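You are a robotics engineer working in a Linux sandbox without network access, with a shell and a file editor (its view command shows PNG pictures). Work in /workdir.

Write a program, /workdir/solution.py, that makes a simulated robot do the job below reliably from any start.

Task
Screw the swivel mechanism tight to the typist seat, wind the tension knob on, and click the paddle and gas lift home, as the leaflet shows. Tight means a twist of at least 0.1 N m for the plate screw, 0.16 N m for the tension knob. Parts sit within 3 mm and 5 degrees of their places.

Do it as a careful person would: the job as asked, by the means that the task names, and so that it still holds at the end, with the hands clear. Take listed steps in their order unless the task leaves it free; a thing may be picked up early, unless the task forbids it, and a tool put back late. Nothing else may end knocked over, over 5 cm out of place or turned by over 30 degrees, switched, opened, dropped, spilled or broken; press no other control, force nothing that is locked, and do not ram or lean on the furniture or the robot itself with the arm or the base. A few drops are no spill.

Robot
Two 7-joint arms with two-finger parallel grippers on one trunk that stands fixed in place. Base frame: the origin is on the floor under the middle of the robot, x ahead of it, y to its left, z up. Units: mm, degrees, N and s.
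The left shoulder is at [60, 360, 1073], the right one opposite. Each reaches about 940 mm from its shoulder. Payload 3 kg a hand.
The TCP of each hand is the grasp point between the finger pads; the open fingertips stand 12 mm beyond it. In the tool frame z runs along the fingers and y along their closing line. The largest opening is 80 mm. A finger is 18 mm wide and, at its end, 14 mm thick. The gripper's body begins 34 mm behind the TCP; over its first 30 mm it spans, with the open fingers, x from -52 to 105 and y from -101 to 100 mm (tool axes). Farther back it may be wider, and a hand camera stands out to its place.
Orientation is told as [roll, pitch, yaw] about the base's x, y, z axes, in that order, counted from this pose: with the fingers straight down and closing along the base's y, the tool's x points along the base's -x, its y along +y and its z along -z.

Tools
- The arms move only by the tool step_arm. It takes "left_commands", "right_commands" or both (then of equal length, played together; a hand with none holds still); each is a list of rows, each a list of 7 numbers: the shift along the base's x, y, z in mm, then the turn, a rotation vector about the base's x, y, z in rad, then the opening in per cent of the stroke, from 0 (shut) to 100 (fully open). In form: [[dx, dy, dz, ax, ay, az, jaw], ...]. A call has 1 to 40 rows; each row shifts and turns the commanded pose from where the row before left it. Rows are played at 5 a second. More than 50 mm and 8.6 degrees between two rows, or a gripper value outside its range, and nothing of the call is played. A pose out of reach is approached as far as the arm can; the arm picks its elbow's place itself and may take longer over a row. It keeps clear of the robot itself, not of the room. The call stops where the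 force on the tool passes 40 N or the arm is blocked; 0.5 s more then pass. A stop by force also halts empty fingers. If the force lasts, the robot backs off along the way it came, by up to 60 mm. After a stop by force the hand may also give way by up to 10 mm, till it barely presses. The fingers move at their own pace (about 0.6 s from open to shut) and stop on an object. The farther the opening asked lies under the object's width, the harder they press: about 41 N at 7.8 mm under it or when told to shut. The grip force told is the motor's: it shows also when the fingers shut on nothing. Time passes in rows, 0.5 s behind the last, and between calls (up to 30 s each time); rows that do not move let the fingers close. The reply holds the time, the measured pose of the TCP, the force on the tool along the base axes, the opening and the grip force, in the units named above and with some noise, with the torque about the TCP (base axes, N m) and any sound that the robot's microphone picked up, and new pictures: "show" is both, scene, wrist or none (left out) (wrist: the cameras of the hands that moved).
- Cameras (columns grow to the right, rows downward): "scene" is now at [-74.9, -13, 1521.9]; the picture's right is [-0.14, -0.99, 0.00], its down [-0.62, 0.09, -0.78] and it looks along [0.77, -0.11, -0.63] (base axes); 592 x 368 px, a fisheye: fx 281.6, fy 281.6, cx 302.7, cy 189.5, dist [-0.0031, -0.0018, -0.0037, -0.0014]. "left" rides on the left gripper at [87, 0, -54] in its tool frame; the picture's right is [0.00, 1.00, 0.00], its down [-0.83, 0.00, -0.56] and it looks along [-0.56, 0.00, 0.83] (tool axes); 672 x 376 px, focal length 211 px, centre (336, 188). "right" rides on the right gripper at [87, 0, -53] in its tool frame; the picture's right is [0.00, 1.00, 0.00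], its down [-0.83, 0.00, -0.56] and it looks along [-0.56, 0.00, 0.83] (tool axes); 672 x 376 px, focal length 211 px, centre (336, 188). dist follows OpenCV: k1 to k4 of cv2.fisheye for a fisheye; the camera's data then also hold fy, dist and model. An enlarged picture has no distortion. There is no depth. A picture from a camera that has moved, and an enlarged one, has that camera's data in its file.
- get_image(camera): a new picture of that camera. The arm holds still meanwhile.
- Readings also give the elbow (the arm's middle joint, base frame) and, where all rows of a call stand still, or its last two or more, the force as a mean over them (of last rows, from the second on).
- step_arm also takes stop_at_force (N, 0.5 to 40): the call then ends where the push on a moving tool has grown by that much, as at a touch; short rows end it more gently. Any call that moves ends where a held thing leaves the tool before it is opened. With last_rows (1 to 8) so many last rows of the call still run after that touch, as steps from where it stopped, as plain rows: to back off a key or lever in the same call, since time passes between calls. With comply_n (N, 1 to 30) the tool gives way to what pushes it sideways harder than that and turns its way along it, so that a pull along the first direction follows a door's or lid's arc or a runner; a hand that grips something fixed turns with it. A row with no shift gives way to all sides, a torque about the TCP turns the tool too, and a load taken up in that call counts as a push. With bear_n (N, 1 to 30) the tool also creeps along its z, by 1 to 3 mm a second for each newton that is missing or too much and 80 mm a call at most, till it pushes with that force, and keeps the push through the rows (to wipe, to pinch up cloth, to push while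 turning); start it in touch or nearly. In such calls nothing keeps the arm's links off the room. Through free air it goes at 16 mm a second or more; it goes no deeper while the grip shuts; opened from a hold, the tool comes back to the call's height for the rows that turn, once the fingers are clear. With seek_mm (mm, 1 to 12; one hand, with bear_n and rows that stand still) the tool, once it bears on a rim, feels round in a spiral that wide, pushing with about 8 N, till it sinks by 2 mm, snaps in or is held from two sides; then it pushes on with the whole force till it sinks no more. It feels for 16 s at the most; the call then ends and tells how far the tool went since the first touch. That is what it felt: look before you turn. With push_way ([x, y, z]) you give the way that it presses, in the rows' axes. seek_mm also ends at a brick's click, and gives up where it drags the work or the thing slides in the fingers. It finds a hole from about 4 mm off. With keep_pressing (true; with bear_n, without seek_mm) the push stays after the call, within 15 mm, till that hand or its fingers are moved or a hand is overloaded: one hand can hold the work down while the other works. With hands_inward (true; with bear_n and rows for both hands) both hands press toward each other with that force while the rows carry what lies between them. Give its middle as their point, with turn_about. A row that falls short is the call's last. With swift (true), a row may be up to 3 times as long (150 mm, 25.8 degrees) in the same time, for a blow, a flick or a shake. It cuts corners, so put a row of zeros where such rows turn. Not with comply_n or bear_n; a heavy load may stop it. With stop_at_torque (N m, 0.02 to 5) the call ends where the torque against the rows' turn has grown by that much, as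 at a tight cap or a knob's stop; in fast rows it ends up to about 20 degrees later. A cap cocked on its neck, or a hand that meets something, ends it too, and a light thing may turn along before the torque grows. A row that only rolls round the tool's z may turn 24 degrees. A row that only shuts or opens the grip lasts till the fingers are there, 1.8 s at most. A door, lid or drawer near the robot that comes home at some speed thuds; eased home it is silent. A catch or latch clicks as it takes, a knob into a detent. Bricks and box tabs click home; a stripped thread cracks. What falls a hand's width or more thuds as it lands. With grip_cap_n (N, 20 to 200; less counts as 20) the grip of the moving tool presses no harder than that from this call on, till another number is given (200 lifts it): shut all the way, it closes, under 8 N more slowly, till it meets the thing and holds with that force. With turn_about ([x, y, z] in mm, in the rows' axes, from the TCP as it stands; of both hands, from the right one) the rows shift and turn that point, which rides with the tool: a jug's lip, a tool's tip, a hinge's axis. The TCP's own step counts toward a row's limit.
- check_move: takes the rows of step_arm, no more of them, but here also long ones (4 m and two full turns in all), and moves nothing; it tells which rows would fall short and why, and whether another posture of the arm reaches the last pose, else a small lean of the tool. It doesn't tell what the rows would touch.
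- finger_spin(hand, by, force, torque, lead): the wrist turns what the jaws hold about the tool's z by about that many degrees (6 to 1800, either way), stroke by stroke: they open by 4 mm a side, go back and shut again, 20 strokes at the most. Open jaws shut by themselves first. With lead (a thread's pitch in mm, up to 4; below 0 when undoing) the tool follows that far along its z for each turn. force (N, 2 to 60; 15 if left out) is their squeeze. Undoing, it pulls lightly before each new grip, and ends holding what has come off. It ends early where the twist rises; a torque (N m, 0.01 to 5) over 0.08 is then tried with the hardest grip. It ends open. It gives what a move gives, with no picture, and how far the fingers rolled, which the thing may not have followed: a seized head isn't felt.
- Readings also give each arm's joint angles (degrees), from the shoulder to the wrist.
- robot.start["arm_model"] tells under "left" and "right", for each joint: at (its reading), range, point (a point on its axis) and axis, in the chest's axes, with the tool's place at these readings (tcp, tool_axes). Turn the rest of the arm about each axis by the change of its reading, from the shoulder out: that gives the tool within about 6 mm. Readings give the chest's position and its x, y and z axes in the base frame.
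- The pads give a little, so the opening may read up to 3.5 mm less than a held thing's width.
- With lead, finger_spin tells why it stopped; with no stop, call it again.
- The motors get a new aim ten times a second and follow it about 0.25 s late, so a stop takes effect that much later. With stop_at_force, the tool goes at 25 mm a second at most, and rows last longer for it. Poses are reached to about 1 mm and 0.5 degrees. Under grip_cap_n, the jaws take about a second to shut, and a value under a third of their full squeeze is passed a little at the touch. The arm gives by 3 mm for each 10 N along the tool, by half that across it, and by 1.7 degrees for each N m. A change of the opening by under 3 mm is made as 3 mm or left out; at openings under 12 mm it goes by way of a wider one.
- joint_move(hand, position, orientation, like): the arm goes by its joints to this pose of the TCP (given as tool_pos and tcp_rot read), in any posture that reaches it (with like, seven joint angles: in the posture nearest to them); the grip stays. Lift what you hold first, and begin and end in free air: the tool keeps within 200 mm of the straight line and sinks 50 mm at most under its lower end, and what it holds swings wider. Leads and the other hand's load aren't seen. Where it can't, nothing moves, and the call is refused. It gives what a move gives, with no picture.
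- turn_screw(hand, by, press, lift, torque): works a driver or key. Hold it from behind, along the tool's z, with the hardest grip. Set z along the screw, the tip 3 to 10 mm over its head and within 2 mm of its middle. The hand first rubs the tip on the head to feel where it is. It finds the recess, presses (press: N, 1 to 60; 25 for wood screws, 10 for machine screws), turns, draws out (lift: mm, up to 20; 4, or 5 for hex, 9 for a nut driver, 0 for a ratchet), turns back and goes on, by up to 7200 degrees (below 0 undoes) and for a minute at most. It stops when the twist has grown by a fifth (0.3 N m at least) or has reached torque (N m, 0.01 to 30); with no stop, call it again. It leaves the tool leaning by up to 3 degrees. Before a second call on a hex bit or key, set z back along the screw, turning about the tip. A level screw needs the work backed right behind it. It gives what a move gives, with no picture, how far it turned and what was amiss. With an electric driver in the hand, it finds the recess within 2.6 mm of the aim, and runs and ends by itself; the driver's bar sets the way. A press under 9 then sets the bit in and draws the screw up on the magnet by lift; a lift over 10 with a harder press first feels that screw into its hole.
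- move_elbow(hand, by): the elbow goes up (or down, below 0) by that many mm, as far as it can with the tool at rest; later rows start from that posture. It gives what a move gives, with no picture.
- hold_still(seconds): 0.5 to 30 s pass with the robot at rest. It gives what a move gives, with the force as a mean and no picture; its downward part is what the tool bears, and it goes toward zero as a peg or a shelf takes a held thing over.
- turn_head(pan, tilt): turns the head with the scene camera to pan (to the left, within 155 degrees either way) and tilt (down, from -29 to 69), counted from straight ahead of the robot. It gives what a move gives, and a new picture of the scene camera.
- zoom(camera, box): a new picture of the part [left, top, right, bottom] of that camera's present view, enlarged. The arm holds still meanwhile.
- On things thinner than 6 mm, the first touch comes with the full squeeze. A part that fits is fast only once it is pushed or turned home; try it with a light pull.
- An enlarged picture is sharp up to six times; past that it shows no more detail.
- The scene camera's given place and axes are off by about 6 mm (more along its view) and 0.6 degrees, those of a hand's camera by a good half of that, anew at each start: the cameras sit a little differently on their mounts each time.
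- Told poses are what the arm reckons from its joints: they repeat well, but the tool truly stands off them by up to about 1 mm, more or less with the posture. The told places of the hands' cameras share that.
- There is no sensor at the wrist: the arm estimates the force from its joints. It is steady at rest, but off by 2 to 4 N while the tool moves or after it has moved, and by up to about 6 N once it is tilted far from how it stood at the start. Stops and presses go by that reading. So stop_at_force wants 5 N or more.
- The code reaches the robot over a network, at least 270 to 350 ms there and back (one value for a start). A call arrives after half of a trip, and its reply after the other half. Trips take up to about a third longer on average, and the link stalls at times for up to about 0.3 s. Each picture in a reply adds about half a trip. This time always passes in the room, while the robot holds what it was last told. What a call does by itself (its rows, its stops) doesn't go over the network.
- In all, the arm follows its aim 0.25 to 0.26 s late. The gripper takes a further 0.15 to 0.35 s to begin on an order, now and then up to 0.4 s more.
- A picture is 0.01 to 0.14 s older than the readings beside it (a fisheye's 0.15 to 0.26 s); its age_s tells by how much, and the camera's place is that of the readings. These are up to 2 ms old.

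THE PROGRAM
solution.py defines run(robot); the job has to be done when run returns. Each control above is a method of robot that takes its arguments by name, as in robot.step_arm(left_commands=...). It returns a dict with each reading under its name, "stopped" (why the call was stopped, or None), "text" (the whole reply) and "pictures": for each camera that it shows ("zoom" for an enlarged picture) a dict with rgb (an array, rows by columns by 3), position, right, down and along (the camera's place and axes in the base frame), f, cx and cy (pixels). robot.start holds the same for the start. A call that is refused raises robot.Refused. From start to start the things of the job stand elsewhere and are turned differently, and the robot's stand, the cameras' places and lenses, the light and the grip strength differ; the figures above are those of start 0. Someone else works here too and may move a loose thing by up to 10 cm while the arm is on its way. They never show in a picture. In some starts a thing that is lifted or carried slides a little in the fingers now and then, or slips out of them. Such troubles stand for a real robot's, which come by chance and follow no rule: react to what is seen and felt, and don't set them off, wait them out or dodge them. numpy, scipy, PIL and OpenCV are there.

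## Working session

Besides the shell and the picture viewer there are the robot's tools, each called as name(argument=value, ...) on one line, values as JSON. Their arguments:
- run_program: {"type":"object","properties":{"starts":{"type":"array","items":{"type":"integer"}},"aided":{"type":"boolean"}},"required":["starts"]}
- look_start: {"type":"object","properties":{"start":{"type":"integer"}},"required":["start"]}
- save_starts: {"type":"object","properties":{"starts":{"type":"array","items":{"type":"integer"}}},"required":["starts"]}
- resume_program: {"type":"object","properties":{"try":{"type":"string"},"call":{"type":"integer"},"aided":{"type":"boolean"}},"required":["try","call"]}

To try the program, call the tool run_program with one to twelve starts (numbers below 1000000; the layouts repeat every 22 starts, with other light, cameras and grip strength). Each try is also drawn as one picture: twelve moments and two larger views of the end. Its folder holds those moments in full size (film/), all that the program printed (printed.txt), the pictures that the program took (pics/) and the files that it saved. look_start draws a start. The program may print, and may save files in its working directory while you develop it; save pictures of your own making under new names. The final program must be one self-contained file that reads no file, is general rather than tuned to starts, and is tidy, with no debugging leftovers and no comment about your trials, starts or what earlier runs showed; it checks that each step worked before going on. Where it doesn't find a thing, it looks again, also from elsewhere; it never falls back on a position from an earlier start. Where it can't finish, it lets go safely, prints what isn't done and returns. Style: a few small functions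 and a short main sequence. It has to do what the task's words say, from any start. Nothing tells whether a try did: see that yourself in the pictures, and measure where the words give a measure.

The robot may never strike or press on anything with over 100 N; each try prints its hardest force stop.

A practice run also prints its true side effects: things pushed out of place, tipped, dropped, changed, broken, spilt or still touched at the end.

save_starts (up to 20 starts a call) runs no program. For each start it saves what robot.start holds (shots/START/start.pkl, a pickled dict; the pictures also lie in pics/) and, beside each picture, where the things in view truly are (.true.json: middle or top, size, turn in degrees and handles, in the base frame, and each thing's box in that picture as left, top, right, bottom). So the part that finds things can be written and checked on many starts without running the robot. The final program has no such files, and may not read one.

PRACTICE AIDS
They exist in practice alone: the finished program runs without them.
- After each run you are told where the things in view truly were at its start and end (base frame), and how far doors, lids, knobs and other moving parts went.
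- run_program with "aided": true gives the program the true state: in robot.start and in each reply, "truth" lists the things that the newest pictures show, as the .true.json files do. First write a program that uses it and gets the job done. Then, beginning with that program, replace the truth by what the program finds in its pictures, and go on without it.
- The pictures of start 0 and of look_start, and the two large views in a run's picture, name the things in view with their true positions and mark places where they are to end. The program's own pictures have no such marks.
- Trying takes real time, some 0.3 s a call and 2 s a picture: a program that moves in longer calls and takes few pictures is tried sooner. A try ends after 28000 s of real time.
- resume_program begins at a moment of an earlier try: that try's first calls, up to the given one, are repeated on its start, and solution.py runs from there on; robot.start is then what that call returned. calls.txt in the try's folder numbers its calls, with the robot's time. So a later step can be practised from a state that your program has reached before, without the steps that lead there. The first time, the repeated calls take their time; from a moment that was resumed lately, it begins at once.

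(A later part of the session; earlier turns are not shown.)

```bash
cd /workdir; sed -n '/CHECKPOINT fit_paddle/,/# 668/p' runs/058_start71/printed.txt | cut -c1-190; grep "lift" runs/058_start71/printed.txt | head -5 | cut -c1-150; echo; sed -n '/CHECKPOINT drive_screws/,/# 458/p' runs/058_start76/printed.txt | cut -c1-190
```

```text
CHECKPOINT fit_paddle call 533 clock 1499.0
 inspect 535 mechanism True [654.7   7.4 794.4] y-92.1 []
seat right [654.6   8.  794.4] y-92.0 []
 inspect 537 gas lift True [ 614.8 -336.4  855.4] y-59.9 []
 take right gas lift [ 622.2 -332.3  855.4] y-59.9 lean [-0. -0.] cost 0.0 w 46.8 # 545
   feel mate # 549 True [-0.1  0.7 14.4] [ 0.1  0.9 -3.5]
   #550 step_arm > the right tool went since the first touch: [1.9, -5.4, 0.1]
   bear mate 8 [ 683.5    2.1 1029.3] [0.2 3.3 2.6]
   #552 step_arm > the right tool went since the first touch: [0.0, -5.5, 0.0]
   bear mate 8 [ 683.8   -3.9 1028.8] [ 3.4 -0.4  3.4]
  mate gas lift # 553 [  1.1 -10.   -3.5]
TROUBLE # 553 mate < mate < sink_lift < fit_lift
fit_lift: the gas lift did not go into its place
 RECOVERED # 560
 inspect 562 mechanism True [654.4   7.6 794.4] y-92.3 []
seat right [654.3   8.2 794.4] y-92.3 []
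 inspect 566 gas lift False [ 622.2 -332.3  855.4] []
 inspect 572 gas lift False [ 907.2 -419.3  764.4] []
 inspect 574 gas lift True [ 529.9 -377.2  818.4] y120.1 []
   #577 joint_move > 
 carried False right gas lift # 614
TROUBLE # 618 close_on < drag_by_rod < <genexpr> < draw_out < fetch < sink_lift < fit_lift
fit_lift: the fingers met something beside the gas lift
   #619 step_arm > heard: thud
 RECOVERED # 621
 inspect 623 mechanism True [654.5   7.7 794.4] y-92.0 []
seat right [654.4   8.2 794.4] y-92.0 []
 inspect 625 gas lift True [ 561.9 -353.9  855.4] y120.1 []
 inspect 632 gas lift False [ 561.9 -353.9  855.4] []
TROUBLE # 632 take < pick < fetch < sink_lift < fit_lift
fit_lift: the gas lift is no longer where it was
 RECOVERED # 635
 inspect 637 mechanism True [654.4   7.6 794.4] y-92.1 []
seat right [654.3   8.1 794.4] y-92.1 []
 inspect 641 gas lift False [ 561.9 -353.9  855.4] []
 inspect 645 gas lift False [ 600.9 -332.9  855.4] []
 inspect 647 gas lift False [ 742.9 -420.9  764.4] []
 inspect 649 gas lift False [ 764.9 -322.9  764.4] []
 inspect 651 gas lift True [ 588.5 -426.9  764.4] y-178.4 []
TROUBLE # 656 close_on < take < pick < fetch < sink_lift < fit_lift
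fit_lift: the fingers missed the gas lift
 RECOVERED # 659
 inspect 661 mechanism True [654.4   7.5 794.4] y-92.0 []
seat right [654.3   8.1 794.4] y-92.0 []
 inspect 663 gas lift True [ 587.4 -426.3  764.4] y-179.4 []
TROUBLE # 668 close_on < take < pick < fetch < sink_lift < fit_lift
 inspect 53 gas lift True [ 529.7 -401.1  764.4] y170.6 []
 inspect 154 gas lift True [ 529.7 -401.2  764.4] y170.5 []
 carried False right gas lift # 154
 inspect 156 gas lift True [ 529.6 -401.1  764.4] y170.5 []
 take right gas lift [ 528.1 -400.5  764.4] y170.3 lean [0. 0.] cost 0.0 w 47.8 # 164

CHECKPOINT drive_screws call 409 clock 982.9
 inspect 412 mechanism True [657.7  75.7 794.6] y-88.4 []
seat left [656.8  75.5 794.6] y-88.4 []
 inspect 414 knob True [944.5 363.4 739.6] y0.0 []
 inspect 416 knob True [944.4 364.4 739.6] y0.0 []
 inspect 421 knob False [944.4 364.4 739.6] []
TROUBLE # 421 take < pick < carry < fetch < bring_over < wind_knob
wind_knob: the knob is no longer where it was
   #426 joint_move > 
 RECOVERED # 426
 inspect 428 mechanism True [657.4  76.  794.6] y-88.4 []
seat left [656.6  75.7 794.6] y-88.3 []
 inspect 432 knob False [944.4 364.4 739.6] []
 inspect 436 knob True [1001.3  435.4  739.6] y0.0 []
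 inspect 438 knob True [999.9 435.4 739.6] y0.0 []
 carried False left knob # 438
TROUBLE # 438 fetch < bring_over < wind_knob
wind_knob: no hand finds a way to bring the knob to its place
 RECOVERED # 441
 inspect 443 mechanism True [657.6  75.6 794.6] y-88.4 []
seat left [656.8  75.3 794.6] y-88.4 []
 inspect 446 knob True [1000.   435.6  739.6] y0.0 []
 inspect 448 knob True [1000.4  434.2  739.6] y0.0 []
 carried False left knob # 448
TROUBLE # 448 fetch < bring_over < wind_knob
wind_knob: no hand finds a way to bring the knob to its place
 RECOVERED # 451
 inspect 453 mechanism True [657.6  75.4 794.6] y-88.4 []
seat left [656.8  75.2 794.6] y-88.3 []
 inspect 456 knob True [999.8 435.3 739.6] y0.0 []
 inspect 458 knob True [999.8 435.5 739.6] y0.0 []
 carried False left knob # 458
```

```bash
cd /workdir; for s in 86 100 67 68 69 70 71 72 74 75 76 77; do echo "== $s: $(grep -o 'driven # [0-9]* [A-Za-z]* [-0-9.]*' runs/058_start$s/printed.txt | cut -d' ' -f4- | tr '\n' ';')"; grep -A1 "^TROUBLE" runs/058_start$s/printed.txt | grep -v '^--' | paste - - | sed 's/TROUBLE//; s/; the commanded.*//' | cut -c1-190 | head -4; grep "passed its limit" runs/058_start$s/printed.txt | grep step_arm | grep -v snap | cut -c1-60; done
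```

```text
== 86: True 1.2;True 1.2;True 1.2;False 1.2;True 1.2;
 # 167 mate < mate < sink_lift < set_aside < clear_from < make_room < lay_ready < lay_screws	lay_screws: the gas lift did not go into its place
== 100: True 1.2;True 1.2;True 1.2;True 1.2;
 # 370 close_on < take < pick < fetch_screw < set_screw < set_screws	set_screws: the fingers missed the screw
 # 574 take < pick < fetch < bring_over < fit_paddle	fit_paddle: the paddle is no longer where it was
== 67: True 1.2;True 1.2;True 1.2;True 1.2;
 # 78 close_on < take < pick < carry < lay_ready < lay_screws	lay_screws: the fingers missed the screw
== 68: True 1.2;True 1.2;True 1.2;True 1.2;
   #128 step_arm > stopped in row 9 (right hand): the force 
== 69: True 1.2;True 1.2;True 1.2;True 1.2;
 # 133 follow < cross < travel < put < carry < lay_ready < lay_screws	lay_screws: the right hand was stopped: stopped in row 5 (right hand): the held thing left the tool
 # 548 follow < move < take < pick < fetch < sink_lift < fit_lift	fit_lift: the right hand was stopped: stopped in row 6 (right hand): the held thing left the tool
== 70: True 1.2;False 1.2;True 1.2;False 1.7;True 1.2;False 1.2;True 1.2;
   #46 step_arm > stopped in row 35 (right hand): the force 
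== 71: True 1.2;True 1.2;True 1.2;True 1.2;
 # 553 mate < mate < sink_lift < fit_lift	fit_lift: the gas lift did not go into its place
 # 618 close_on < drag_by_rod < <genexpr> < draw_out < fetch < sink_lift < fit_lift	fit_lift: the fingers met something beside the gas lift
 # 632 take < pick < fetch < sink_lift < fit_lift	fit_lift: the gas lift is no longer where it was
 # 656 close_on < take < pick < fetch < sink_lift < fit_lift	fit_lift: the fingers missed the gas lift
== 72: True 1.2;True 1.2;True 1.3;True 1.2;
 # 97 close_on < take < pick < carry < lay_ready < lay_screws	lay_screws: the fingers missed the screw
 # 198 take < pick < place_mechanism	place_mechanism: the mechanism is no longer where it was
== 74: True 1.2;True 1.2;False 1.2;True 1.2;True 1.2;
 # 321 follow < cross < travel < sight < insert_screw < set_screw < set_screws	set_screws: the left hand was stopped: stopped in row 21 (left hand): the held thing left the tool
== 75: True 1.3;True 1.2;True 1.2;True 1.2;
 # 197 take < pick < place_mechanism	place_mechanism: the mechanism is no longer where it was
 # 575 mate < mate < sink_lift < fit_lift	fit_lift: the gas lift did not go into its place
== 76: True 1.2;True 1.2;True 1.2;False 1.2;True 1.2;
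 # 421 take < pick < carry < fetch < bring_over < wind_knob	wind_knob: the knob is no longer where it was
 # 438 fetch < bring_over < wind_knob	wind_knob: no hand finds a way to bring the knob to its place
 # 448 fetch < bring_over < wind_knob	wind_knob: no hand finds a way to bring the knob to its place
 # 458 fetch < bring_over < wind_knob	wind_knob: no hand finds a way to bring the knob to its place
== 77: True 1.2;True 1.2;True 1.2;False 1.2;True 1.2;
```

```bash
cd /workdir; wc -l src/*.py; ls runs | tail -15
```

```text
  110 src/a_head.py
   53 src/b_parts.py
  221 src/c_view.py
  186 src/d_arm.py
  184 src/e_scene.py
  288 src/f_find.py
  354 src/g_handle.py
  188 src/h_steps.py
  243 src/i_assemble.py
   95 src/j_finish.py
   62 src/k_main.py
 1984 total
057_start73
057_start78
057_start84
058_start100
058_start67
058_start68
058_start69
058_start70
058_start71
058_start72
058_start74
058_start75
058_start76
058_start77
058_start86
```

```bash
cd /workdir; cat src/g_handle.py
```

```text
# ---------------------------------------------------------------- taking things up and putting them down

# pose: the tool in the part's frame; opening: before the fingers shut; widths: the least and most they then read
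Grip = namedtuple('Grip', 'pose opening widths cost')
SHARES = (0, 1, 0.5, 0.25, 0.75)
LEANS = (0, 15, -15, 25, -25, 35, -35, 45, -45)


def low_grip(thing, point, floor, depth, yaw, lean):
    """The tool in the thing's frame, with the point so deep along the fingers and their ends just over the floor."""
    hand = hand_at((0, 0, 0), yaw, lean)
    x, y, _ = apply(thing.pose, point) - apply(hand, [depth * np.clip(lean / 35, -0.7, 0.7), 0, depth])
    return inverse(thing.pose) @ shift(x, y, floor + 0.3 - apply(hand, fingers(0))[:, 2].min()) @ hand


def grips_across(lift, places, width):
    """The ways to take the lying gas lift at places along its axis, where it has a width."""
    ways = product(places, (0, 180), (0, 7, -7, 15, -15, 22, -22, 30, -30), range(-16, 17, 8), (0, 4, 8))
    return [Grip(inverse(lift.pose) @ level(*apply(lift.pose, along * UP), bearing(lift.pose[:3, 2]) + flip)
                 @ turn('XY', 180 + roll, lean) @ shift(z=-rise), width + 14, (width - 5, width + 3),
                 abs(along - 8) / 2 + lean ** 2 / 50 + abs(roll) / 4 + rise / 2)
            for along, flip, lean, roll, rise in ways]


def grips_from_above(thing, floor):
    """The ways to take a resting thing; a screw may have to be taken askew or from the plate, but has to lie."""
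    part, yaw = thing.part, yaw_of(thing.pose)
    if part is SCREW and thing.pose[2, 2] < -0.9:
        return []
    if part is SCREW:
        rises = (0, PLATE + MARGIN) if floor > BENCH_HEIGHT + SEAT_HEIGHT / 2 else (0,)
        return [Grip(low_grip(thing, [0, 0, -min(abs(off), 50) / 12], floor + rise, 8.5, yaw + off + flip, lean),
                     22 + abs(off) / 12, (4, 20), abs(off) / 2 + abs(lean) / 8 + 3 * rise)
                for off, flip, lean, rise in product(range(-85, 91, 5), (0, 180), range(-45, 41, 5), rises)]
    if part is KNOB and abs(thing.pose[2, 2]) < 0.9:
        return grips_to_tumble(thing, floor, LEANS)
    if part is KNOB:
        return [Grip(low_grip(thing, [0, 0, 0], floor + rise, depth, side, lean), 58, (36, 44), abs(lean) / 2 + depth)
                for side, lean, (rise, depth) in product(range(0, 360, 20), LEANS + (-55,), ((3, 0), (12, 8)))]
    if part is PADDLE:
        holds = ((0, 17, 90, 2), (0, 20, 0, 13), (56, 42, 90, 1))
        return [Grip(low_grip(thing, [0, y, 0], floor + rise, 3, yaw + side + flip, lean), width + 16,
                     (width - 4, width + 4), abs(lean) / 3 + rise + y / 5)
                for (y, width, side, rise), flip, lean in product(holds, (0, 180), LEANS)]
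    if part is MECHANISM:
        return [Grip(hand_at(SOCKET - [0, 0, 12], side, lean), 66, (33, 40), abs(lean) / 2 - abs(side % 180 - 90) / 6)
                for side, lean in product(range(0, 360, 15), LEANS[:5])]
    if thing.pose[2, 2] > 0.9:
        return [Grip(hand_at((0, 0, 62 + abs(lean) / 10), side, lean), 72, (44, 52), abs(lean) / 2)
                for side, lean in product(range(0, 360, 20), LEANS[:5])]
    if thing.pose[2, 2] < -0.9:
        return [Grip(hand_at((0, 0, 0), side, lean), 72, (46, 52), 0)
                for side, lean in product(range(0, 360, 20), (90, -90))]
    return grips_across(thing, (8, -2, 18), 50)


def grips_to_tumble(thing, floor, leans=(35, -45, -55)):
    """The ways to take a knob or a paddle across its x axis, with the hand leaning far."""
    width, heights = (40, (8, 13.5, 19)) if thing.part is KNOB else (17, (4, 8))
    return [Grip(inverse(thing.pose) @ hand_at(apply(thing.pose, height * UP), yaw_of(thing.pose) + side, lean),
                 width + 16, (width - 4, width + 4), abs(lean) / 10 + abs(height - 13) / 5)
            for height, side, lean in product(heights, (90, -90), leans)]


def ease(scene, arm, thing, pose, grip):
    """How well the hand can grip the thing at a pose: by the room around it and by the ranges of the arm."""
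    hand = pose @ grip.pose
    narrow = max(15 - room(scene.walls(thing, at(hand)), arm, hand, grip.opening), 0)
    return -narrow ** 2 / 8 - max(abs(arm.split(hand)[1]) - 60, 0) / 20 - max(arm.overreach(hand) + 30, 0) / 5


def choose(scene, arm, thing, grips, goals, *but):
    """The best grip, and the best goal for it, that leave the hand free at both ends; or None."""
    here, there = scene.solids(*but), scene.solids(thing)
    grips = sorted((grip._replace(cost=grip.cost + scene.whim()) for grip in grips), key=lambda grip: grip.cost)
    grips = islice((grip for grip in grips if free(here, arm, thing.pose @ grip.pose, grip.opening)), 40)
    for grip in sorted(grips, key=lambda grip: grip.cost - ease(scene, arm, thing, thing.pose, grip)):
        fits = [(ease(scene, arm, thing, goal, grip) - cost, goal)
                for goal, cost in goals if free(there, arm, goal @ grip.pose, grip.opening)]
        for _, goal in sorted(fits, key=lambda fit: -fit[0])[:6]:
            if can_visit(scene, arm, thing.pose @ grip.pose, goal @ grip.pose):
                return grip, goal
    return None


def close_on(arm, thing, grip):
    """Come down on the thing from behind the grip, and grip it; for a screw the fingers feel for the floor."""
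    hand = shift(z=3 * (thing.part is SCREW)) @ thing.pose @ grip.pose
    if arm.feel(hand, force=12, step=4) and length(at(arm.pose) - at(hand)) > 15 * (thing.part is MECHANISM):
        raise Trouble(f'the fingers met something beside the {thing.part.name}')
    if thing.part is SCREW:
        arm.feel(shift(z=-6) @ hand)
    if not grip.widths[0] < arm.grip(0) < grip.widths[1]:
        raise Trouble(f'the fingers missed the {thing.part.name}')
    arm.load, arm.held = thing, inverse(grip.pose)
    arm.move(shift(z=4) @ arm.aim, step=4)


def take(scene, arm, thing, grip):
    """Look at the thing once more from just behind the grip, or from above if it is hidden there; take it up."""
    part, was, arm.opening = thing.part, thing.pose, grip.opening
    travel(scene, arm, backed(was @ grip.pose))
    view = arm.shoot(at(was), extent(part) + 10)
    seen = match_shape(view, part, spins(part, was, 6), min(extent(part) / 4, 16))
    if seen and seen[0][0] > 0.77 * faint(scene, thing, at(was)):
        thing.pose = refined(view, part, seen[0][1])
    elif inspect(scene, arm, thing, at(was)) and apart(thing.pose, was, np.vstack(part.pieces)) < 6:
        travel(scene, arm, backed(thing.pose @ grip.pose))
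    else:
        raise Trouble(f'the {part.name} is no longer where it was')
    close_on(arm, thing, grip)
    arm.move(backed(arm.aim), step=8)


def let_go(arm, opening):
    """Open the fingers and draw them back."""
    if arm.load:
        arm.load.pose, arm.load = arm.pose @ arm.held, None
    arm.grip(opening)
    arm.move(backed(arm.aim), step=10)


def sight(scene, arm, hand, mark, pose):
    """Come over a pose of the hand and look at a mark under it, if need be past the load; gives where the mark is."""
    for rise, aside in ((40, 0), (40, 45), (40, -45), (70, 0), (25, 0)):
        post = arm.drawn_in(shift(z=rise) @ hand @ shift(y=aside))
        if aside and room(scene.solids(), arm, post) < 12:
            continue
        travel(scene, arm, post)
        point = shape_in(arm.shoot(at(pose), extent(mark) + 12), mark, pose, 8)
        if point is not None:
            if aside:
                travel(scene, arm, arm.drawn_in(shift(z=rise) @ hand))
            return point
    raise Trouble(f'the place for the {arm.load.part.name} was not seen')


def mate(arm, hand, tip, least, most, widths):
    """Lower the load from the pose at which its tip meets a hole or a pin; if it lands on the rim, it feels around."""
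    arm.settle(shift(z=7) @ hand, apply(arm.held, tip))
    arm.feel(shift(z=-7 - most) @ arm.aim)
    for width in widths:
        if hand[2, 3] - arm.pose[2, 3] < least:
            arm.bear(8, seek_mm=width)
            arm.ease()
    if hand[2, 3] - arm.pose[2, 3] < least:
        raise Trouble(f'the {arm.load.part.name} did not go into its place')


def put(scene, arm, goal):
    """Set the load down at a pose and let it go; gives the pose of the hand as it opened."""
    thing, hand = arm.load, goal @ inverse(arm.held)
    travel(scene, arm, shift(z=6) @ backed(hand))
    if not arm.feel(shift(z=8) @ hand, force=8, step=5):
        arm.settle(shift(z=5) @ hand)
        arm.feel(shift(z=0.8) @ hand, force=8, step=2)
    hand = arm.pose
    let_go(arm, arm.width + 14)
    thing.pose = goal
    return hand


def pick(scene, arm, thing, goals, grips=grips_from_above):
    """Take a resting thing up for one of the goals, each a pose with its cost; gives that goal, or None."""
    choice = choose(scene, arm, thing, grips(thing, scene.floor(arm, at(thing.pose))[2]), goals)
    if choice is None:
        return None
    take(scene, arm, thing, choice[0])
    return choice[1]


def carry(scene, arm, thing, goals):
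    """Move a resting thing to one of the goals; tells whether the hand found a way."""
    goal = pick(scene, arm, thing, goals)
    if goal is not None:
        put(scene, arm, goal)
    return goal is not None


def turns_at(pose):
    return [(spun(pose, yaw), 0) for yaw in range(0, 360, 15)]


def resting_places(scene, arm, thing, keep_off=(), rest=None):
    """Poses at which the thing can rest with room around it, each with its cost; the nearest come first."""
    rest = shift(*-at(thing.pose)[:2], -thing.points()[:, 2].min()) @ thing.pose if rest is None else rest
    spare, points = 25 if thing.part is MECHANISM else 10, cloud(thing.part)
    for step in sorted(product(range(-400, 401, 20), repeat=2), key=lambda step: np.hypot(*step)):
        spot = scene.floor(arm, at(thing.pose)[:2] + step)
        on_seat, on_bench = scene.inside(spot)
        if on_seat > extent(thing.part) + 15 or (on_seat < 0 and on_bench > np.clip(extent(thing.part), 35, 85)):
            solids, cost = scene.walls(thing, spot) + list(keep_off), np.hypot(*step) / 20
            poses = (level(*spot, yaw) @ rest for yaw in range(0, 360, 15 if thing.part is LIFT else 45))
            yield from ((pose, cost) for pose in poses if gap(solids, apply(pose, points)).min() > spare)


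def takeable(scene, arm, thing, *but):
    """Whether some grip on a resting thing is free, if some of the things around it were away."""
    solids = scene.solids(*but)
    return any(free(solids, arm, thing.pose @ grip.pose, grip.opening)
               for grip in grips_from_above(thing, scene.floor(arm, at(thing.pose))[2]))


def ways_to_take(scene, arm, pose):
    """How many of the plainer grips are free on the gas lift, if it lay at a pose."""
    solids = scene.solids(scene.lift)
    return sum(free(solids, arm, pose @ grip.pose, grip.opening) for grip in grips_across(scene.lift, (8, 18), 50)[::7])


def pulls_into_open(scene, arm, thing):
    """The straight pulls that a thing has room for, the best first; the gas lift only slides lengthwise."""
    points, walls, pulls, edge = thing.points(), scene.walls(thing), ring(35, 0, count=16), 20
    if thing.part is LIFT:
        points = apply(thing.pose, LIFT_SKIN) + 7 * UP
        pulls, edge = np.outer(np.r_[-160:0:20, 20:161:20], thing.pose[:3, 2] * [1, 1, 0]), 35
    least, costs = min(gap(walls, points).min(), 2) - 1, []
    for pull in pulls:
        end = shift(*pull) @ thing.pose
        if max(scene.inside(at(end))) < edge or any(gap(walls, points + s * pull).min() < least for s in SHARES):
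            continue
        if thing.part is not LIFT:
            costs += [(max(length(at(end) - arm.shoulder) - 800, 0) - min(gap(walls, points + pull).min(), 25), pull)]
        elif ways := ways_to_take(scene, arm, end):
            costs += [(length(pull) / 20 - 3 * min(ways, 5), pull)]
    return [pull for _, pull in sorted(costs, key=lambda each: each[0] + scene.whim())]


def drag(scene, arm, thing):
    """Press shut fingers on a thing that no grip can take where it lies, and draw it nearer and into the open."""
    points, solids = thing.points(), scene.solids(thing)
    top = points[points[:, 2] > points[:, 2].max() - 1.5].mean(0)
    offsets = np.outer((0, -20, 20, -33, 33), thing.pose[:3, 2]) if thing.part is LIFT else \
        np.r_[[[0, 0, 0]], ring(13 if thing.part is KNOB else 5, 0, count=8)]
    for pull, lean, offset, yaw in product(pulls_into_open(scene, arm, thing)[:4], LEANS, offsets, range(0, 360, 15)):
        ends = apply(hand_at((0, 0, 0), yaw, lean), fingers(0))
        hand = hand_at(top + offset - ends[ends[:, 2] < ends[:, 2].min() + 0.5].mean(0), yaw, lean)
        if all(free(solids, arm, shift(*share * pull) @ hand, 0) for share in SHARES):
            arm.opening = 0
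            travel(scene, arm, backed(hand))
            arm.move(arm.drawn_in(shift(z=8) @ hand), step=8)
            if arm.feel(shift(z=-6) @ hand):
                arm.press(8, arm.path(arm.aim, shift(*pull) @ arm.aim, 4))
                thing.pose = shift(*pull) @ thing.pose
            let_go(arm, 0)
            return True
    return False


def drag_by_rod(scene, arm, lift):
    """Draw the lying gas lift, by its rod, to where the fingers get round its middle."""
    walls, end = scene.walls(lift), shift(*apply(lift.pose, LIFT_TIP + 10 * UP))
    goals = [(shift(*pull) @ lift.pose, rank - 10) for rank, pull in enumerate(pulls_into_open(scene, arm, lift))]
    for move in product(range(-60, 61, 20), range(-60, 61, 20), [0], range(-30, 31, 10)):
        poses = [end @ level(*share * np.array(move)) @ inverse(end) @ lift.pose for share in (0.3, 0.6, 1)]
        if min(scene.inside(point)[1] for point in apply(poses[-1], [-30 * UP, 50 * UP])) > 20 \
                and all(gap(walls, apply(pose, LIFT_SKIN) + 7 * UP).min() > 1 for pose in poses):
            if ways := ways_to_take(scene, arm, poses[-1]):
                goals.append((poses[-1], length(move) / 20 - min(ways, 20)))
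    for along in (-75, -95, -104, -111, -55):
        if choice := choose(scene, arm, lift, grips_across(lift, [along], 27), goals):
            grip, goal = choice
            arm.opening = grip.opening
            travel(scene, arm, backed(lift.pose @ grip.pose))
            close_on(arm, lift, grip)
            arm.move(shift(z=10) @ arm.aim, *(shift(z=rise) @ goal @ grip.pose for rise in (14, 3)), step=3)
            let_go(arm, grip.opening)
            return True
    return False


def draw_out(scene, arm, thing):
    """Tells whether the hand found a way to draw a thing into the open; later tries begin with the other way."""
    ways = [drag_by_rod, drag] if thing.part is LIFT else [drag]
    return any(way(scene, arm, thing) for way in ways[::-1 if scene.tries % 4 == 3 else 1])


def fetch(scene, thing, goals, grips=grips_from_above):
    """Take a thing up for one of the goals; if no hand can, it is first put where one can. Gives arm and goal."""
    for _ in range(5):
        near = scene.nearer(at(thing.pose))
        find(scene, near, thing)
        for arm in (near, scene.other(near)):
            goal = pick(scene, arm, thing, goals, grips)
            if goal is not None:
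                return arm, goal
        plain = sorted(grips(thing, scene.floor(near, at(thing.pose))[2]), key=lambda grip: grip.cost)
        solids = scene.solids(thing)
        useful = [(arm, grip) for arm, grip in product(scene.arms, plain[:20])
                  if any(free(solids, arm, goal @ grip.pose, grip.opening) for goal, _ in goals)]
        handy = ((place, cost) for place, cost in resting_places(scene, near, thing)
                 if cost > 0 and any(free(solids, arm, place @ grip.pose, grip.opening + 10) for arm, grip in useful))
        if not carry(scene, near, thing, list(islice(handy, 0, 240, 3))) and not draw_out(scene, near, thing):
            break
    raise Trouble(f'no hand finds a way to bring the {thing.part.name} to its place')


def turn_up(scene, thing):
    """Set a knob or a paddle the right way up if a fall has left it otherwise; the knob goes a quarter at a time."""
    for _ in range(7):
        near = scene.nearer(at(thing.pose))
        find(scene, near, thing)
        if thing.pose[2, 2] > 0.9:
            return
        rest = PADDLE_ON_TIP if thing.part is PADDLE else KNOB_ON_SIDE if thing.pose[2, 2] < -0.9 else shift()
        places = list(islice(resting_places(scene, near, thing, rest=rest), 0, 2000, 11))
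        put(scene, *fetch(scene, thing, places, grips_to_tumble))
    raise Trouble(f'the {thing.part.name} could not be turned the right way up')


def check_hold(arm):
    """See how the gas lift has turned and slid between the fingers that hold it across.

    The pads keep it from going sideways, so that part of the fit only takes up errors of the picture.
    """
    def place(x):
        return arm.pose @ shift(0, x[4], x[2]) @ turn('yz', x[0], x[3]) @ arm.held @ shift(z=x[1])
    view = arm.shoot(at(arm.pose), 400)
    rough = product(range(-16, 17, 2), range(-16, 17, 2), range(-4, 5, 2), (-2, 0, 2), [0])
    arm.held = inverse(arm.pose) @ darkest(view, map(place, rough))
    seen = inverse(arm.pose) @ fit_outline(view, LIFT.pieces, place, [0.02, 0.1, 0.1, 0.1, 1], (3, 3, 1.5, 1))
    arm.held = turn('z', -wrap(2 * bearing(seen[:3, 2])) / 2) @ seen
    arm.held[1, 3] = 0


def sink_lift(scene, mouth):
    """Stand the gas lift upright with its rod in the hole at a point."""
    arm, goal = fetch(scene, scene.lift, turns_at(shift(*mouth - LIFT_TIP - 30 * UP)))
    travel(scene, arm, shift(z=55) @ goal @ inverse(arm.held))
    if abs(arm.held[2, 2]) < 0.7:
        check_hold(arm)
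    hand = shift(z=30) @ goal @ inverse(arm.held)
    mate(arm, hand, LIFT_TIP, 12, 18, (7, 12))
    arm.bear(10, rows=15)
    arm.ease()
    if hand[2, 3] - arm.pose[2, 3] > 48:
        raise Trouble('the gas lift went down beside its hole')
    let_go(arm, 72)


def set_aside(scene, thing, *keep_off):
    """Move a thing that is in the way to the nearest free place on the bench, or at least to where it can be taken."""
    arm = scene.nearer(at(thing.pose))
    find(scene, arm, thing)
    keep_off += (solid(scene.seat, SEAT * [1, 1, -1] - [0, 0, 9]),)
    if carry(scene, arm, thing, list(islice(resting_places(scene, arm, thing, keep_off), 0, 600, 5))):
        return
    if thing.part is LIFT and takeable(scene, arm, thing):
        sink_lift(scene, apply(scene.station, LIFT_STAND))
    elif draw_out(scene, arm, thing):
        find(scene, arm, thing)
    else:
        raise Trouble(f'no free place for the {thing.part.name}')
```

```bash
cd /workdir; cat src/a_head.py src/b_parts.py src/e_scene.py src/k_main.py
```

```text
"""Assemble the typist seat as the leaflet shows: mechanism, four screws, knob, paddle, gas lift.

Lengths are in mm, angles in degrees and forces in N. A pose is a 4 x 4 matrix in the base frame.
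"""
from collections import namedtuple
from contextlib import suppress
from itertools import chain, islice, product

import cv2
import numpy as np
from scipy.optimize import least_squares
from scipy.spatial.transform import Rotation


class Trouble(Exception):
    """A step did not come out as it should."""


class OutOfReach(Trouble):
    """The joints of an arm did not allow a move."""


# ---------------------------------------------------------------- geometry

UP = np.array([0, 0, 1.0])


def shift(x=0.0, y=0.0, z=0.0):
    pose = np.eye(4)
    pose[:3, 3] = x, y, z
    return pose


def turn(axes, *angles):
    pose = np.eye(4)
    pose[:3, :3] = Rotation.from_euler(axes, angles if len(angles) > 1 else angles[0], degrees=True).as_matrix()
    return pose


def level(x, y, z, yaw=0.0):
    return shift(x, y, z) @ turn('z', yaw)


def nudge(x):
    """The pose of a shift x[:3] and a rotation vector x[3:]."""
    pose = shift(*x[:3])
    pose[:3, :3] = Rotation.from_rotvec(x[3:], degrees=True).as_matrix()
    return pose


def apply(pose, points):
    return np.asarray(points, float) @ pose[:3, :3].T + pose[:3, 3]


def at(pose):
    return pose[:3, 3].copy()


def inverse(pose):
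    return np.linalg.inv(pose)


def length(vector):
    return np.linalg.norm(vector, axis=-1)


def apart(first, second, points):
    """How far the points move at the most from one pose to the other."""
    return length(apply(first, points) - apply(second, points)).max()


def bearing(vector):
    return np.degrees(np.arctan2(vector[1], vector[0]))


def yaw_of(pose):
    return bearing(pose[:3, 0])


def wrap(angle):
    return (angle + 180) % 360 - 180


def spun(pose, yaw):
    """The pose, turned about the upright through its origin."""
    return level(*at(pose), yaw) @ shift(*-at(pose)) @ pose


def hand_at(point, yaw, lean=0.0, roll=0.0):
    """The tool over a point, its camera toward yaw; it leans to the camera's side and rolls to a finger's."""
    return level(*point, yaw) @ turn('YX', lean, roll + 180)


def ring(radius, z, x=0.0, y=0.0, count=32):
    angle = np.linspace(0, 2 * np.pi, count, endpoint=False)
    return np.c_[x + radius * np.cos(angle), y + radius * np.sin(angle), np.full(count, z)]


def lathe(*profile, x=0.0, y=0.0):
    return np.vstack([ring(radius, z, x, y) for radius, z in profile])


def prism(half_outline, bottom, top):
    """A convex piece whose outline is mirrored about the y axis."""
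    return np.array([(side * x, y, z) for x, y in half_outline for side in (1, -1) for z in (bottom, top)], float)


def box(xs, ys, zs):
    return np.array([(x, y, z) for x in xs for y in ys for z in zs], float)



# ---------------------------------------------------------------- the parts, each in its own frame

# pieces: convex point sets that make up its outline; rests: the ways it lies on a level;
# grain: its finest detail; sure: the share of its outline that a picture has to show;
# faint: the share that is worth a second look, on the bench and on the dark seat
Part = namedtuple('Part', 'name pieces rests grain sure faint', defaults=[None])

# The hands keep MARGIN from all things; the tops of the bench and the seat are drawn that much too low.
BENCH_HEIGHT, SEAT_HEIGHT, PLATE, MARGIN = 740.0, 55.0, 3.0, 2.0
SEAT = box((-175, 175), (-162, 162), (-SEAT_HEIGHT, -MARGIN))
HOLES = np.array([[-56, -58, 0], [56, -58, 0], [70, 58, 0], [-70, 58, 0]], float)
LABEL = np.array([0, -123, 0.0])
STUD, SOCKET, TAB = np.array([0, -42, 59.0]), np.array([0, 27, 60.0]), np.array([124.8, -1.9, 43.0])
SCREW_TIP, DRIVER_TIP, LIFT_TIP = np.array([0, 0, -14.7]), np.array([0, 0, -220.0]), np.array([0, 0, -116.0])

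MECHANISM = Part('mechanism', [prism([(84, 74), (84, 44), (46, 26)], 0, PLATE), prism([(46, 26), (46, -29)], 0, PLATE),
                               prism([(46, -29), (70, -45), (70, -74)], 0, PLATE), prism([(24, 58), (24, -62)], 3, 28),
                               lathe((18.5, 28), (18.5, 60), y=27), box((25, 130), (-5.5, 1.5), (16, 18))],
                 [shift()], 2.0, 0.5, (0.46, 0.3))
SCREW = Part('screw', [lathe((5.25, -2), (5.25, 2), (3.9, 3.1)), lathe((2.1, -14.7), (2.9, -13.7), (2.9, -2))],
             [shift(z=5.2) @ turn('y', 78), shift(z=3.1) @ turn('y', 180)], 0.4, 0.62, (0.56, 0.56))
KNOB = Part('knob', [lathe((19.7, 0), (20.7, 3), (20.7, 23), (19, 27))],
            [shift(), shift(z=20.7) @ turn('x', 90) @ shift(z=-13.5)], 0.6, 0.72, (0.6, 0.36))
PADDLE = Part('paddle', [prism([(8.7, -10), (8.7, 10)], 0, 20), prism([(8.1, 10), (10.9, 28)], 0, 9),
                         prism([(10.9, 28), (18.7, 44), (21.1, 56), (18.3, 67), (8, 72)], 0, 9)],
              [shift()], 1.2, 0.78, (0.62, 0.5))
LIFT = Part('gas lift', [lathe((12, -116), (13.3, -113), (14, -85), (14, -40)),
                         lathe((24.1, -40), (24.1, 42), (22.1, 72), (21, 73))],
            [shift(z=25) @ turn('y', 90), shift(z=116), shift(z=79) @ turn('y', 180)], 2.0, 0.5, (0.46, 0.3))
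LIFT_SKIN = lathe(*((25 if z > -45 else 14, z) for z in range(-116, 74, 9)))
DRIVER = Part('driver', [box((-21, 21), (-21, 21), (-134, 0)), box((-38, 28), (-6, 6), (-126, -110)),
                         lathe((0.7, -220), (3, -215), (3, -134))], [shift(z=226)], 1.2, 0.5)
BIT = Part('bit', [lathe((0.7, 0), (3, 5), (3, 16))], [], 0.2, 0.42)
KNOB_TRAVEL = 11.5

# How a knob and a paddle may lie after a fall, and how a paddle is set down so that it tips onto its underside.
KNOB_UPSIDE_DOWN, KNOB_ON_SIDE = shift(z=27) @ turn('x', 180), KNOB.rests[1]
PADDLE_UPSIDE_DOWN = shift(y=10) @ turn('x', -10) @ shift(0, -10, 20) @ turn('y', 180)
PADDLE_ON_TIP = turn('x', -70) @ shift(y=-72)
TAB_END = Part('tab', [box((-3.9, 3.9), (-1, 1), (0,))], [], 0.12, 0.5)
HEAD_TOP, HEAD_RING, RECESS, HEAD_OVER_PLATE, HEAD_SEATED = np.array([0, 0, 3.1]), 4.4, 2.9, 6.0, 1.2

# What is fixed to the bench, counted from the point of the bench under the electric driver.
BENCH = box((-289, 235), (-194, 790), (-40, 0))
FIXTURES = {'bench': box((-289, 600), (-600, 1200), (-40, -MARGIN - 1)), 'rack': box((-34, 34), (-138, 52), (0, 72)),
            'hand driver': box((-18, 18), (-103, -67), (72, 196)),
            'strip': box((-244, -94), (13, 43), (0, 16)), 'block': box((-216, -162), (-109, -35), (0, 34)),
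            'leaflet': box((235, 400), (-100, 700), (0, 290)), 'other work': box((-289, 400), (790, 1200), (0, 80))}
SAFE_ON_BENCH = 85.0
LIFT_STAND, RACK_HOLE = np.array([-189, -72, 34.0]), np.array([0, 0, 72.0])
UPRIGHTS = [lathe((12, 28), (12, 58), y=STUD[1]), box((120, 130), (-4, 0), (16, 43))]


# ---------------------------------------------------------------- the workplace, and moving about in it

def solid(pose, points, rounding=0.0):
    """The box around some points, with its upright edges rounded."""
    half = np.ptp(points, axis=0) / 2
    return inverse(pose @ shift(*points.min(0) + half)), half, min(rounding, *half[:2])


def gap(solids, points):
    """How far each point is from the nearest solid."""
    inward, half, rounding = (np.array(each)[:, None] for each in zip(*solids))
    beyond = abs(np.atleast_2d(points) @ inward[:, 0, :3, :3].transpose(0, 2, 1) + inward[..., :3, 3]) - half
    flat = beyond[..., :2] + rounding[..., None]
    return np.maximum(length(np.maximum(flat, 0)) + np.minimum(flat.max(-1), 0) - rounding, beyond[..., 2]).min(0)


class Thing:
    """A part, where it was last seen or put, whether it is in its place, and whether it is fast there."""

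    def __init__(self, part):
        self.part, self.pose, self.fitted, self.fast = part, None, False, False

    def points(self):
        return apply(self.pose, np.vstack(self.part.pieces))

    def solids(self):
        pieces = self.part.pieces + (UPRIGHTS if self.part is MECHANISM else [])
        return [solid(self.pose, piece, 99 * (len(piece) > 30)) for piece in pieces]


class Scene:
    """The two arms and all that is known of the things around them."""

    def __init__(self, robot):
        readings = dict(robot.start)
        self.robot, self.seat, self.station, self.hold, self.sounds = robot, None, None, None, []
        self.arms = self.left, self.right = [Arm(robot, side, readings, self.sounds) for side in ('left', 'right')]
        self.mechanism, self.knob, self.paddle, self.lift, self.driver = map(
            Thing, (MECHANISM, KNOB, PADDLE, LIFT, DRIVER))
        self.screws = [Thing(SCREW) for _ in HOLES]
        self.tries, self.chance = 0, np.random.default_rng(0)

    def whim(self):
        """A small cost by chance, so that a step that is begun anew tries other grips and other views."""
        return self.chance.uniform(0, 7) * (self.tries > 0)

    def heard(self, *words):
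        return any(word in sound for word in words for sound in self.sounds)

    def things(self):
        loads = [arm.load for arm in self.arms]
        return [thing for thing in (self.mechanism, self.knob, self.paddle, self.lift, self.driver, *self.screws)
                if thing.pose is not None and thing not in loads]

    def loose(self):
        """The larger parts that still lie on the bench."""
        return [thing for thing in self.things()
                if thing.part in (MECHANISM, KNOB, PADDLE, LIFT) and self.inside(at(thing.pose))[0] < 0]

    def solids(self, *but):
        solids = [solid(self.station, points) for name, points in FIXTURES.items() if name not in but]
        solids += [] if 'seat' in but else [solid(self.seat, SEAT, 60)]
        return solids + [each for thing in self.things() if thing not in but for each in thing.solids()]

    def walls(self, thing, point=None):
        """The solids around a thing, or around a point for it, without the one that it rests on."""
        on_seat = self.inside(at(thing.pose) if point is None else point)[0] > 0
        return self.solids(thing, 'bench', *['seat'] * int(on_seat))

    def nearer(self, point):
        return self.left if point[1] > 0 else self.right

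    def other(self, arm):
        return self.right if arm is self.left else self.left

    def inside(self, point):
        """How far a point is inside the outline of the seat, and inside that of the bench."""
        return [-gap([solid(pose, np.r_[outline + [0, 0, 2000], outline - [0, 0, 2000]], rounding)], [*point[:2], 0])[0]
                for pose, outline, rounding in ((self.seat, SEAT, 60), (self.station, BENCH, 0))]

    def move_seat(self, pose):
        """Note a new pose of the seat; what lies on it has gone along."""
        for thing in self.things():
            if self.inside(at(thing.pose))[0] > 0:
                thing.pose = pose @ inverse(self.seat) @ thing.pose
        self.seat = pose

    def squared_seat(self):
        """The seat's pose, turned by quarters so that its x points away from the robot, and its half sizes."""
        quarters = round(yaw_of(self.seat) / 90)
        return self.seat @ turn('z', -90 * quarters), np.roll(SEAT.max(0)[:2], quarters)

    def floor(self, arm, point):
        """The point of the bench, or of the seat's top, under a point."""
        return np.array([*point[:2], arm.bench + SEAT_HEIGHT * (self.inside(point)[0] > 0)])


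def room(solids, arm, pose, opening=None):
    """The least gap between the solids and the hand with its load, if it stood at the pose."""
    points = [HAND, fingers(arm.opening if opening is None else opening)]
    points += [apply(arm.held, piece) for piece in arm.load.part.pieces] if arm.load else []
    wrist = arm.wrist(pose)
    hinge = np.cross(pose[:3, 2], wrist - at(pose)) / WRIST_ASIDE
    forearm = [wrist, wrist - 110 * hinge[2] * hinge]
    return min(gap(solids, apply(pose, np.vstack(points))).min(), gap(solids, forearm).min() - 70)


def backed(pose, distance=45):
    return pose @ shift(z=-distance)


def free(solids, arm, pose, opening=None):
    """Whether the hand can come down behind the pose and go into it along its fingers."""
    poses = chain((backed(pose, distance) for distance in (0, 15, 30, 45)),
                  (arm.drawn_in(shift(z=rise) @ backed(pose)) for rise in (25, 60, 120)))
    return arm.reaches(pose) and all(room(solids, arm, each, opening) > MARGIN for each in poses)


def way(scene, arm, start, goal):
    """Poses that go up, across and down to the goal, no higher than the things in between demand."""
    solids = scene.solids()
    for height in max(start[2, 3], goal[2, 3]) + np.arange(0, 420, 15):
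        first, last = (shift(z=height - pose[2, 3]) @ pose for pose in (start, goal))
        across = [arm.drawn_in(pose) for pose in [first] + arm.path(first, last, 25)]
        if all(room(solids, arm, pose) > 15 for pose in across):
            return arm.path(start, across[0]) + across[1:] + arm.path(across[-1], goal)
    raise Trouble(f'no free way for the {arm.side} hand')


def cross(scene, arm, goal):
    """Go to a pose over all things; an arm whose joints come to their end on the way begins anew from home."""
    try:
        arm.follow(way(scene, arm, arm.aim, goal))
    except OutOfReach:
        arm.unwind()
        arm.follow(way(scene, arm, arm.aim, goal))


def park(scene, arm):
    """Bring the hand home; an arm that has wound itself up takes its plain posture there."""
    if length(at(arm.aim) - at(arm.home)) > 20:
        cross(scene, arm, arm.home)
    if arm.winding > 70:
        arm.unwind()


def get_ready(scene, arm):
    """Take the other hand out of the way, and see to it that this arm's joints have room to roll."""
    park(scene, scene.other(arm))
    if arm.winding > 125 and not arm.load:
        park(scene, arm)


def travel(scene, arm, goal):
    get_ready(scene, arm)
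    cross(scene, arm, goal)


def can_visit(scene, arm, *poses):
    """Whether the arm's joints allow it to come behind each pose in turn, and to go into it."""
    get_ready(scene, arm)
    route = [arm.aim]
    for pose in poses:
        route += way(scene, arm, route[-1], backed(pose)) + [pose, backed(pose)]
    return arm.can_follow(route[1:])


def look(scene, arm, point, half, slant=0.0, side=0.0):
    """A picture of so many mm around a point, from above or at a slant from one side."""
    solids, options, wanted = scene.solids(), [], apply(turn('yz', slant, side), [0, 0, 1])
    for yaw, lean, off, farther in product(range(0, 360, 30), range(-45, 46, 15), (-16, -8, 0), (0, 60, 150)):
        camera = hand_at((0, 0, 0), yaw, lean) @ CAMERA
        back = -(camera @ turn('x', -off))[:3, 2]
        pose = hand_at(point + (130 + 1.3 * half + farther) * back - at(camera), yaw, lean)
        turning = abs(wrap(yaw - yaw_of(arm.aim)))
        cost = 60 * length(back - wanted) + 0.03 * turning + 0.1 * abs(lean) + 0.2 * farther
        options.append((cost + scene.whim(), pose))
    for _, pose in sorted(options, key=lambda option: option[0]):
        if arm.reaches(pose) and all(room(solids, arm, shift(z=rise) @ pose) > 15 for rise in (0, 40, 80, 130)):
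            travel(scene, arm, pose)
            return arm.shoot(point, half)
    raise Trouble(f'the {arm.side} hand finds no place to look from')


# ---------------------------------------------------------------- the main sequence

def recover(scene):
    """After trouble: note what has slipped out of a hand, put back what it still holds, and park both."""
    for arm in scene.arms:
        arm.aim = arm.pose
        if arm.load and arm.grip(0) < 2:
            arm.load.pose = shift(*scene.floor(arm, at(arm.pose @ arm.held))) @ arm.load.part.rests[0]
            arm.load = None
        if length(at(arm.pose) - at(arm.home)) > 20:
            if not arm.load:
                arm.grip(min(arm.width + 10, STROKE) if arm.width > 2 else 0)
            with suppress(Trouble):
                arm.move(arm.drawn_in(shift(z=30) @ arm.aim if arm.load else backed(arm.aim, 30)), step=6)
        if arm.load is scene.driver:
            return_driver(scene)
        elif arm.load:
            put(scene, arm, arm.load.pose)
    for arm in scene.arms:
        with suppress(Trouble):
            park(scene, arm)


def attempt(scene, step):
    """Do a step, beginning it anew after trouble; tells whether it came out right."""
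    scene.sounds.clear()
    for scene.tries in range(10):
        try:
            if scene.tries:
                recover(scene)
            step(scene)
            return True
        except Exception as trouble:
            print(f'{step.__name__}: {trouble}')
    return False


def stand_clear(scene):
    """Lower what a hand may still hold till it rests, let it go, and park both hands."""
    for arm in scene.arms:
        if arm.load:
            arm.feel(shift(z=-300) @ arm.aim, step=4)
            let_go(arm, min(arm.width + 14, STROKE))
        park(scene, arm)


STEPS = [('find the parts', survey), ('lay the screws ready', lay_screws), ('draw the seat near', bring_seat_near),
         ('set the mechanism on the seat', place_mechanism), ('stand the screws in their holes', set_screws),
         ('drive the screws tight', drive_screws), ('wind the tension knob on', wind_knob),
         ('click the paddle home', fit_paddle), ('click the gas lift home', fit_lift)]


def run(robot):
    scene, steps = Scene(robot), list(STEPS)
    while steps and attempt(scene, steps[0][1]):
        steps.pop(0)
    if steps:
        attempt(scene, recover)
    attempt(scene, stand_clear)
    print('Not done: ' + '; '.join(words for words, _ in steps) if steps else 'The seat is assembled.')
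```

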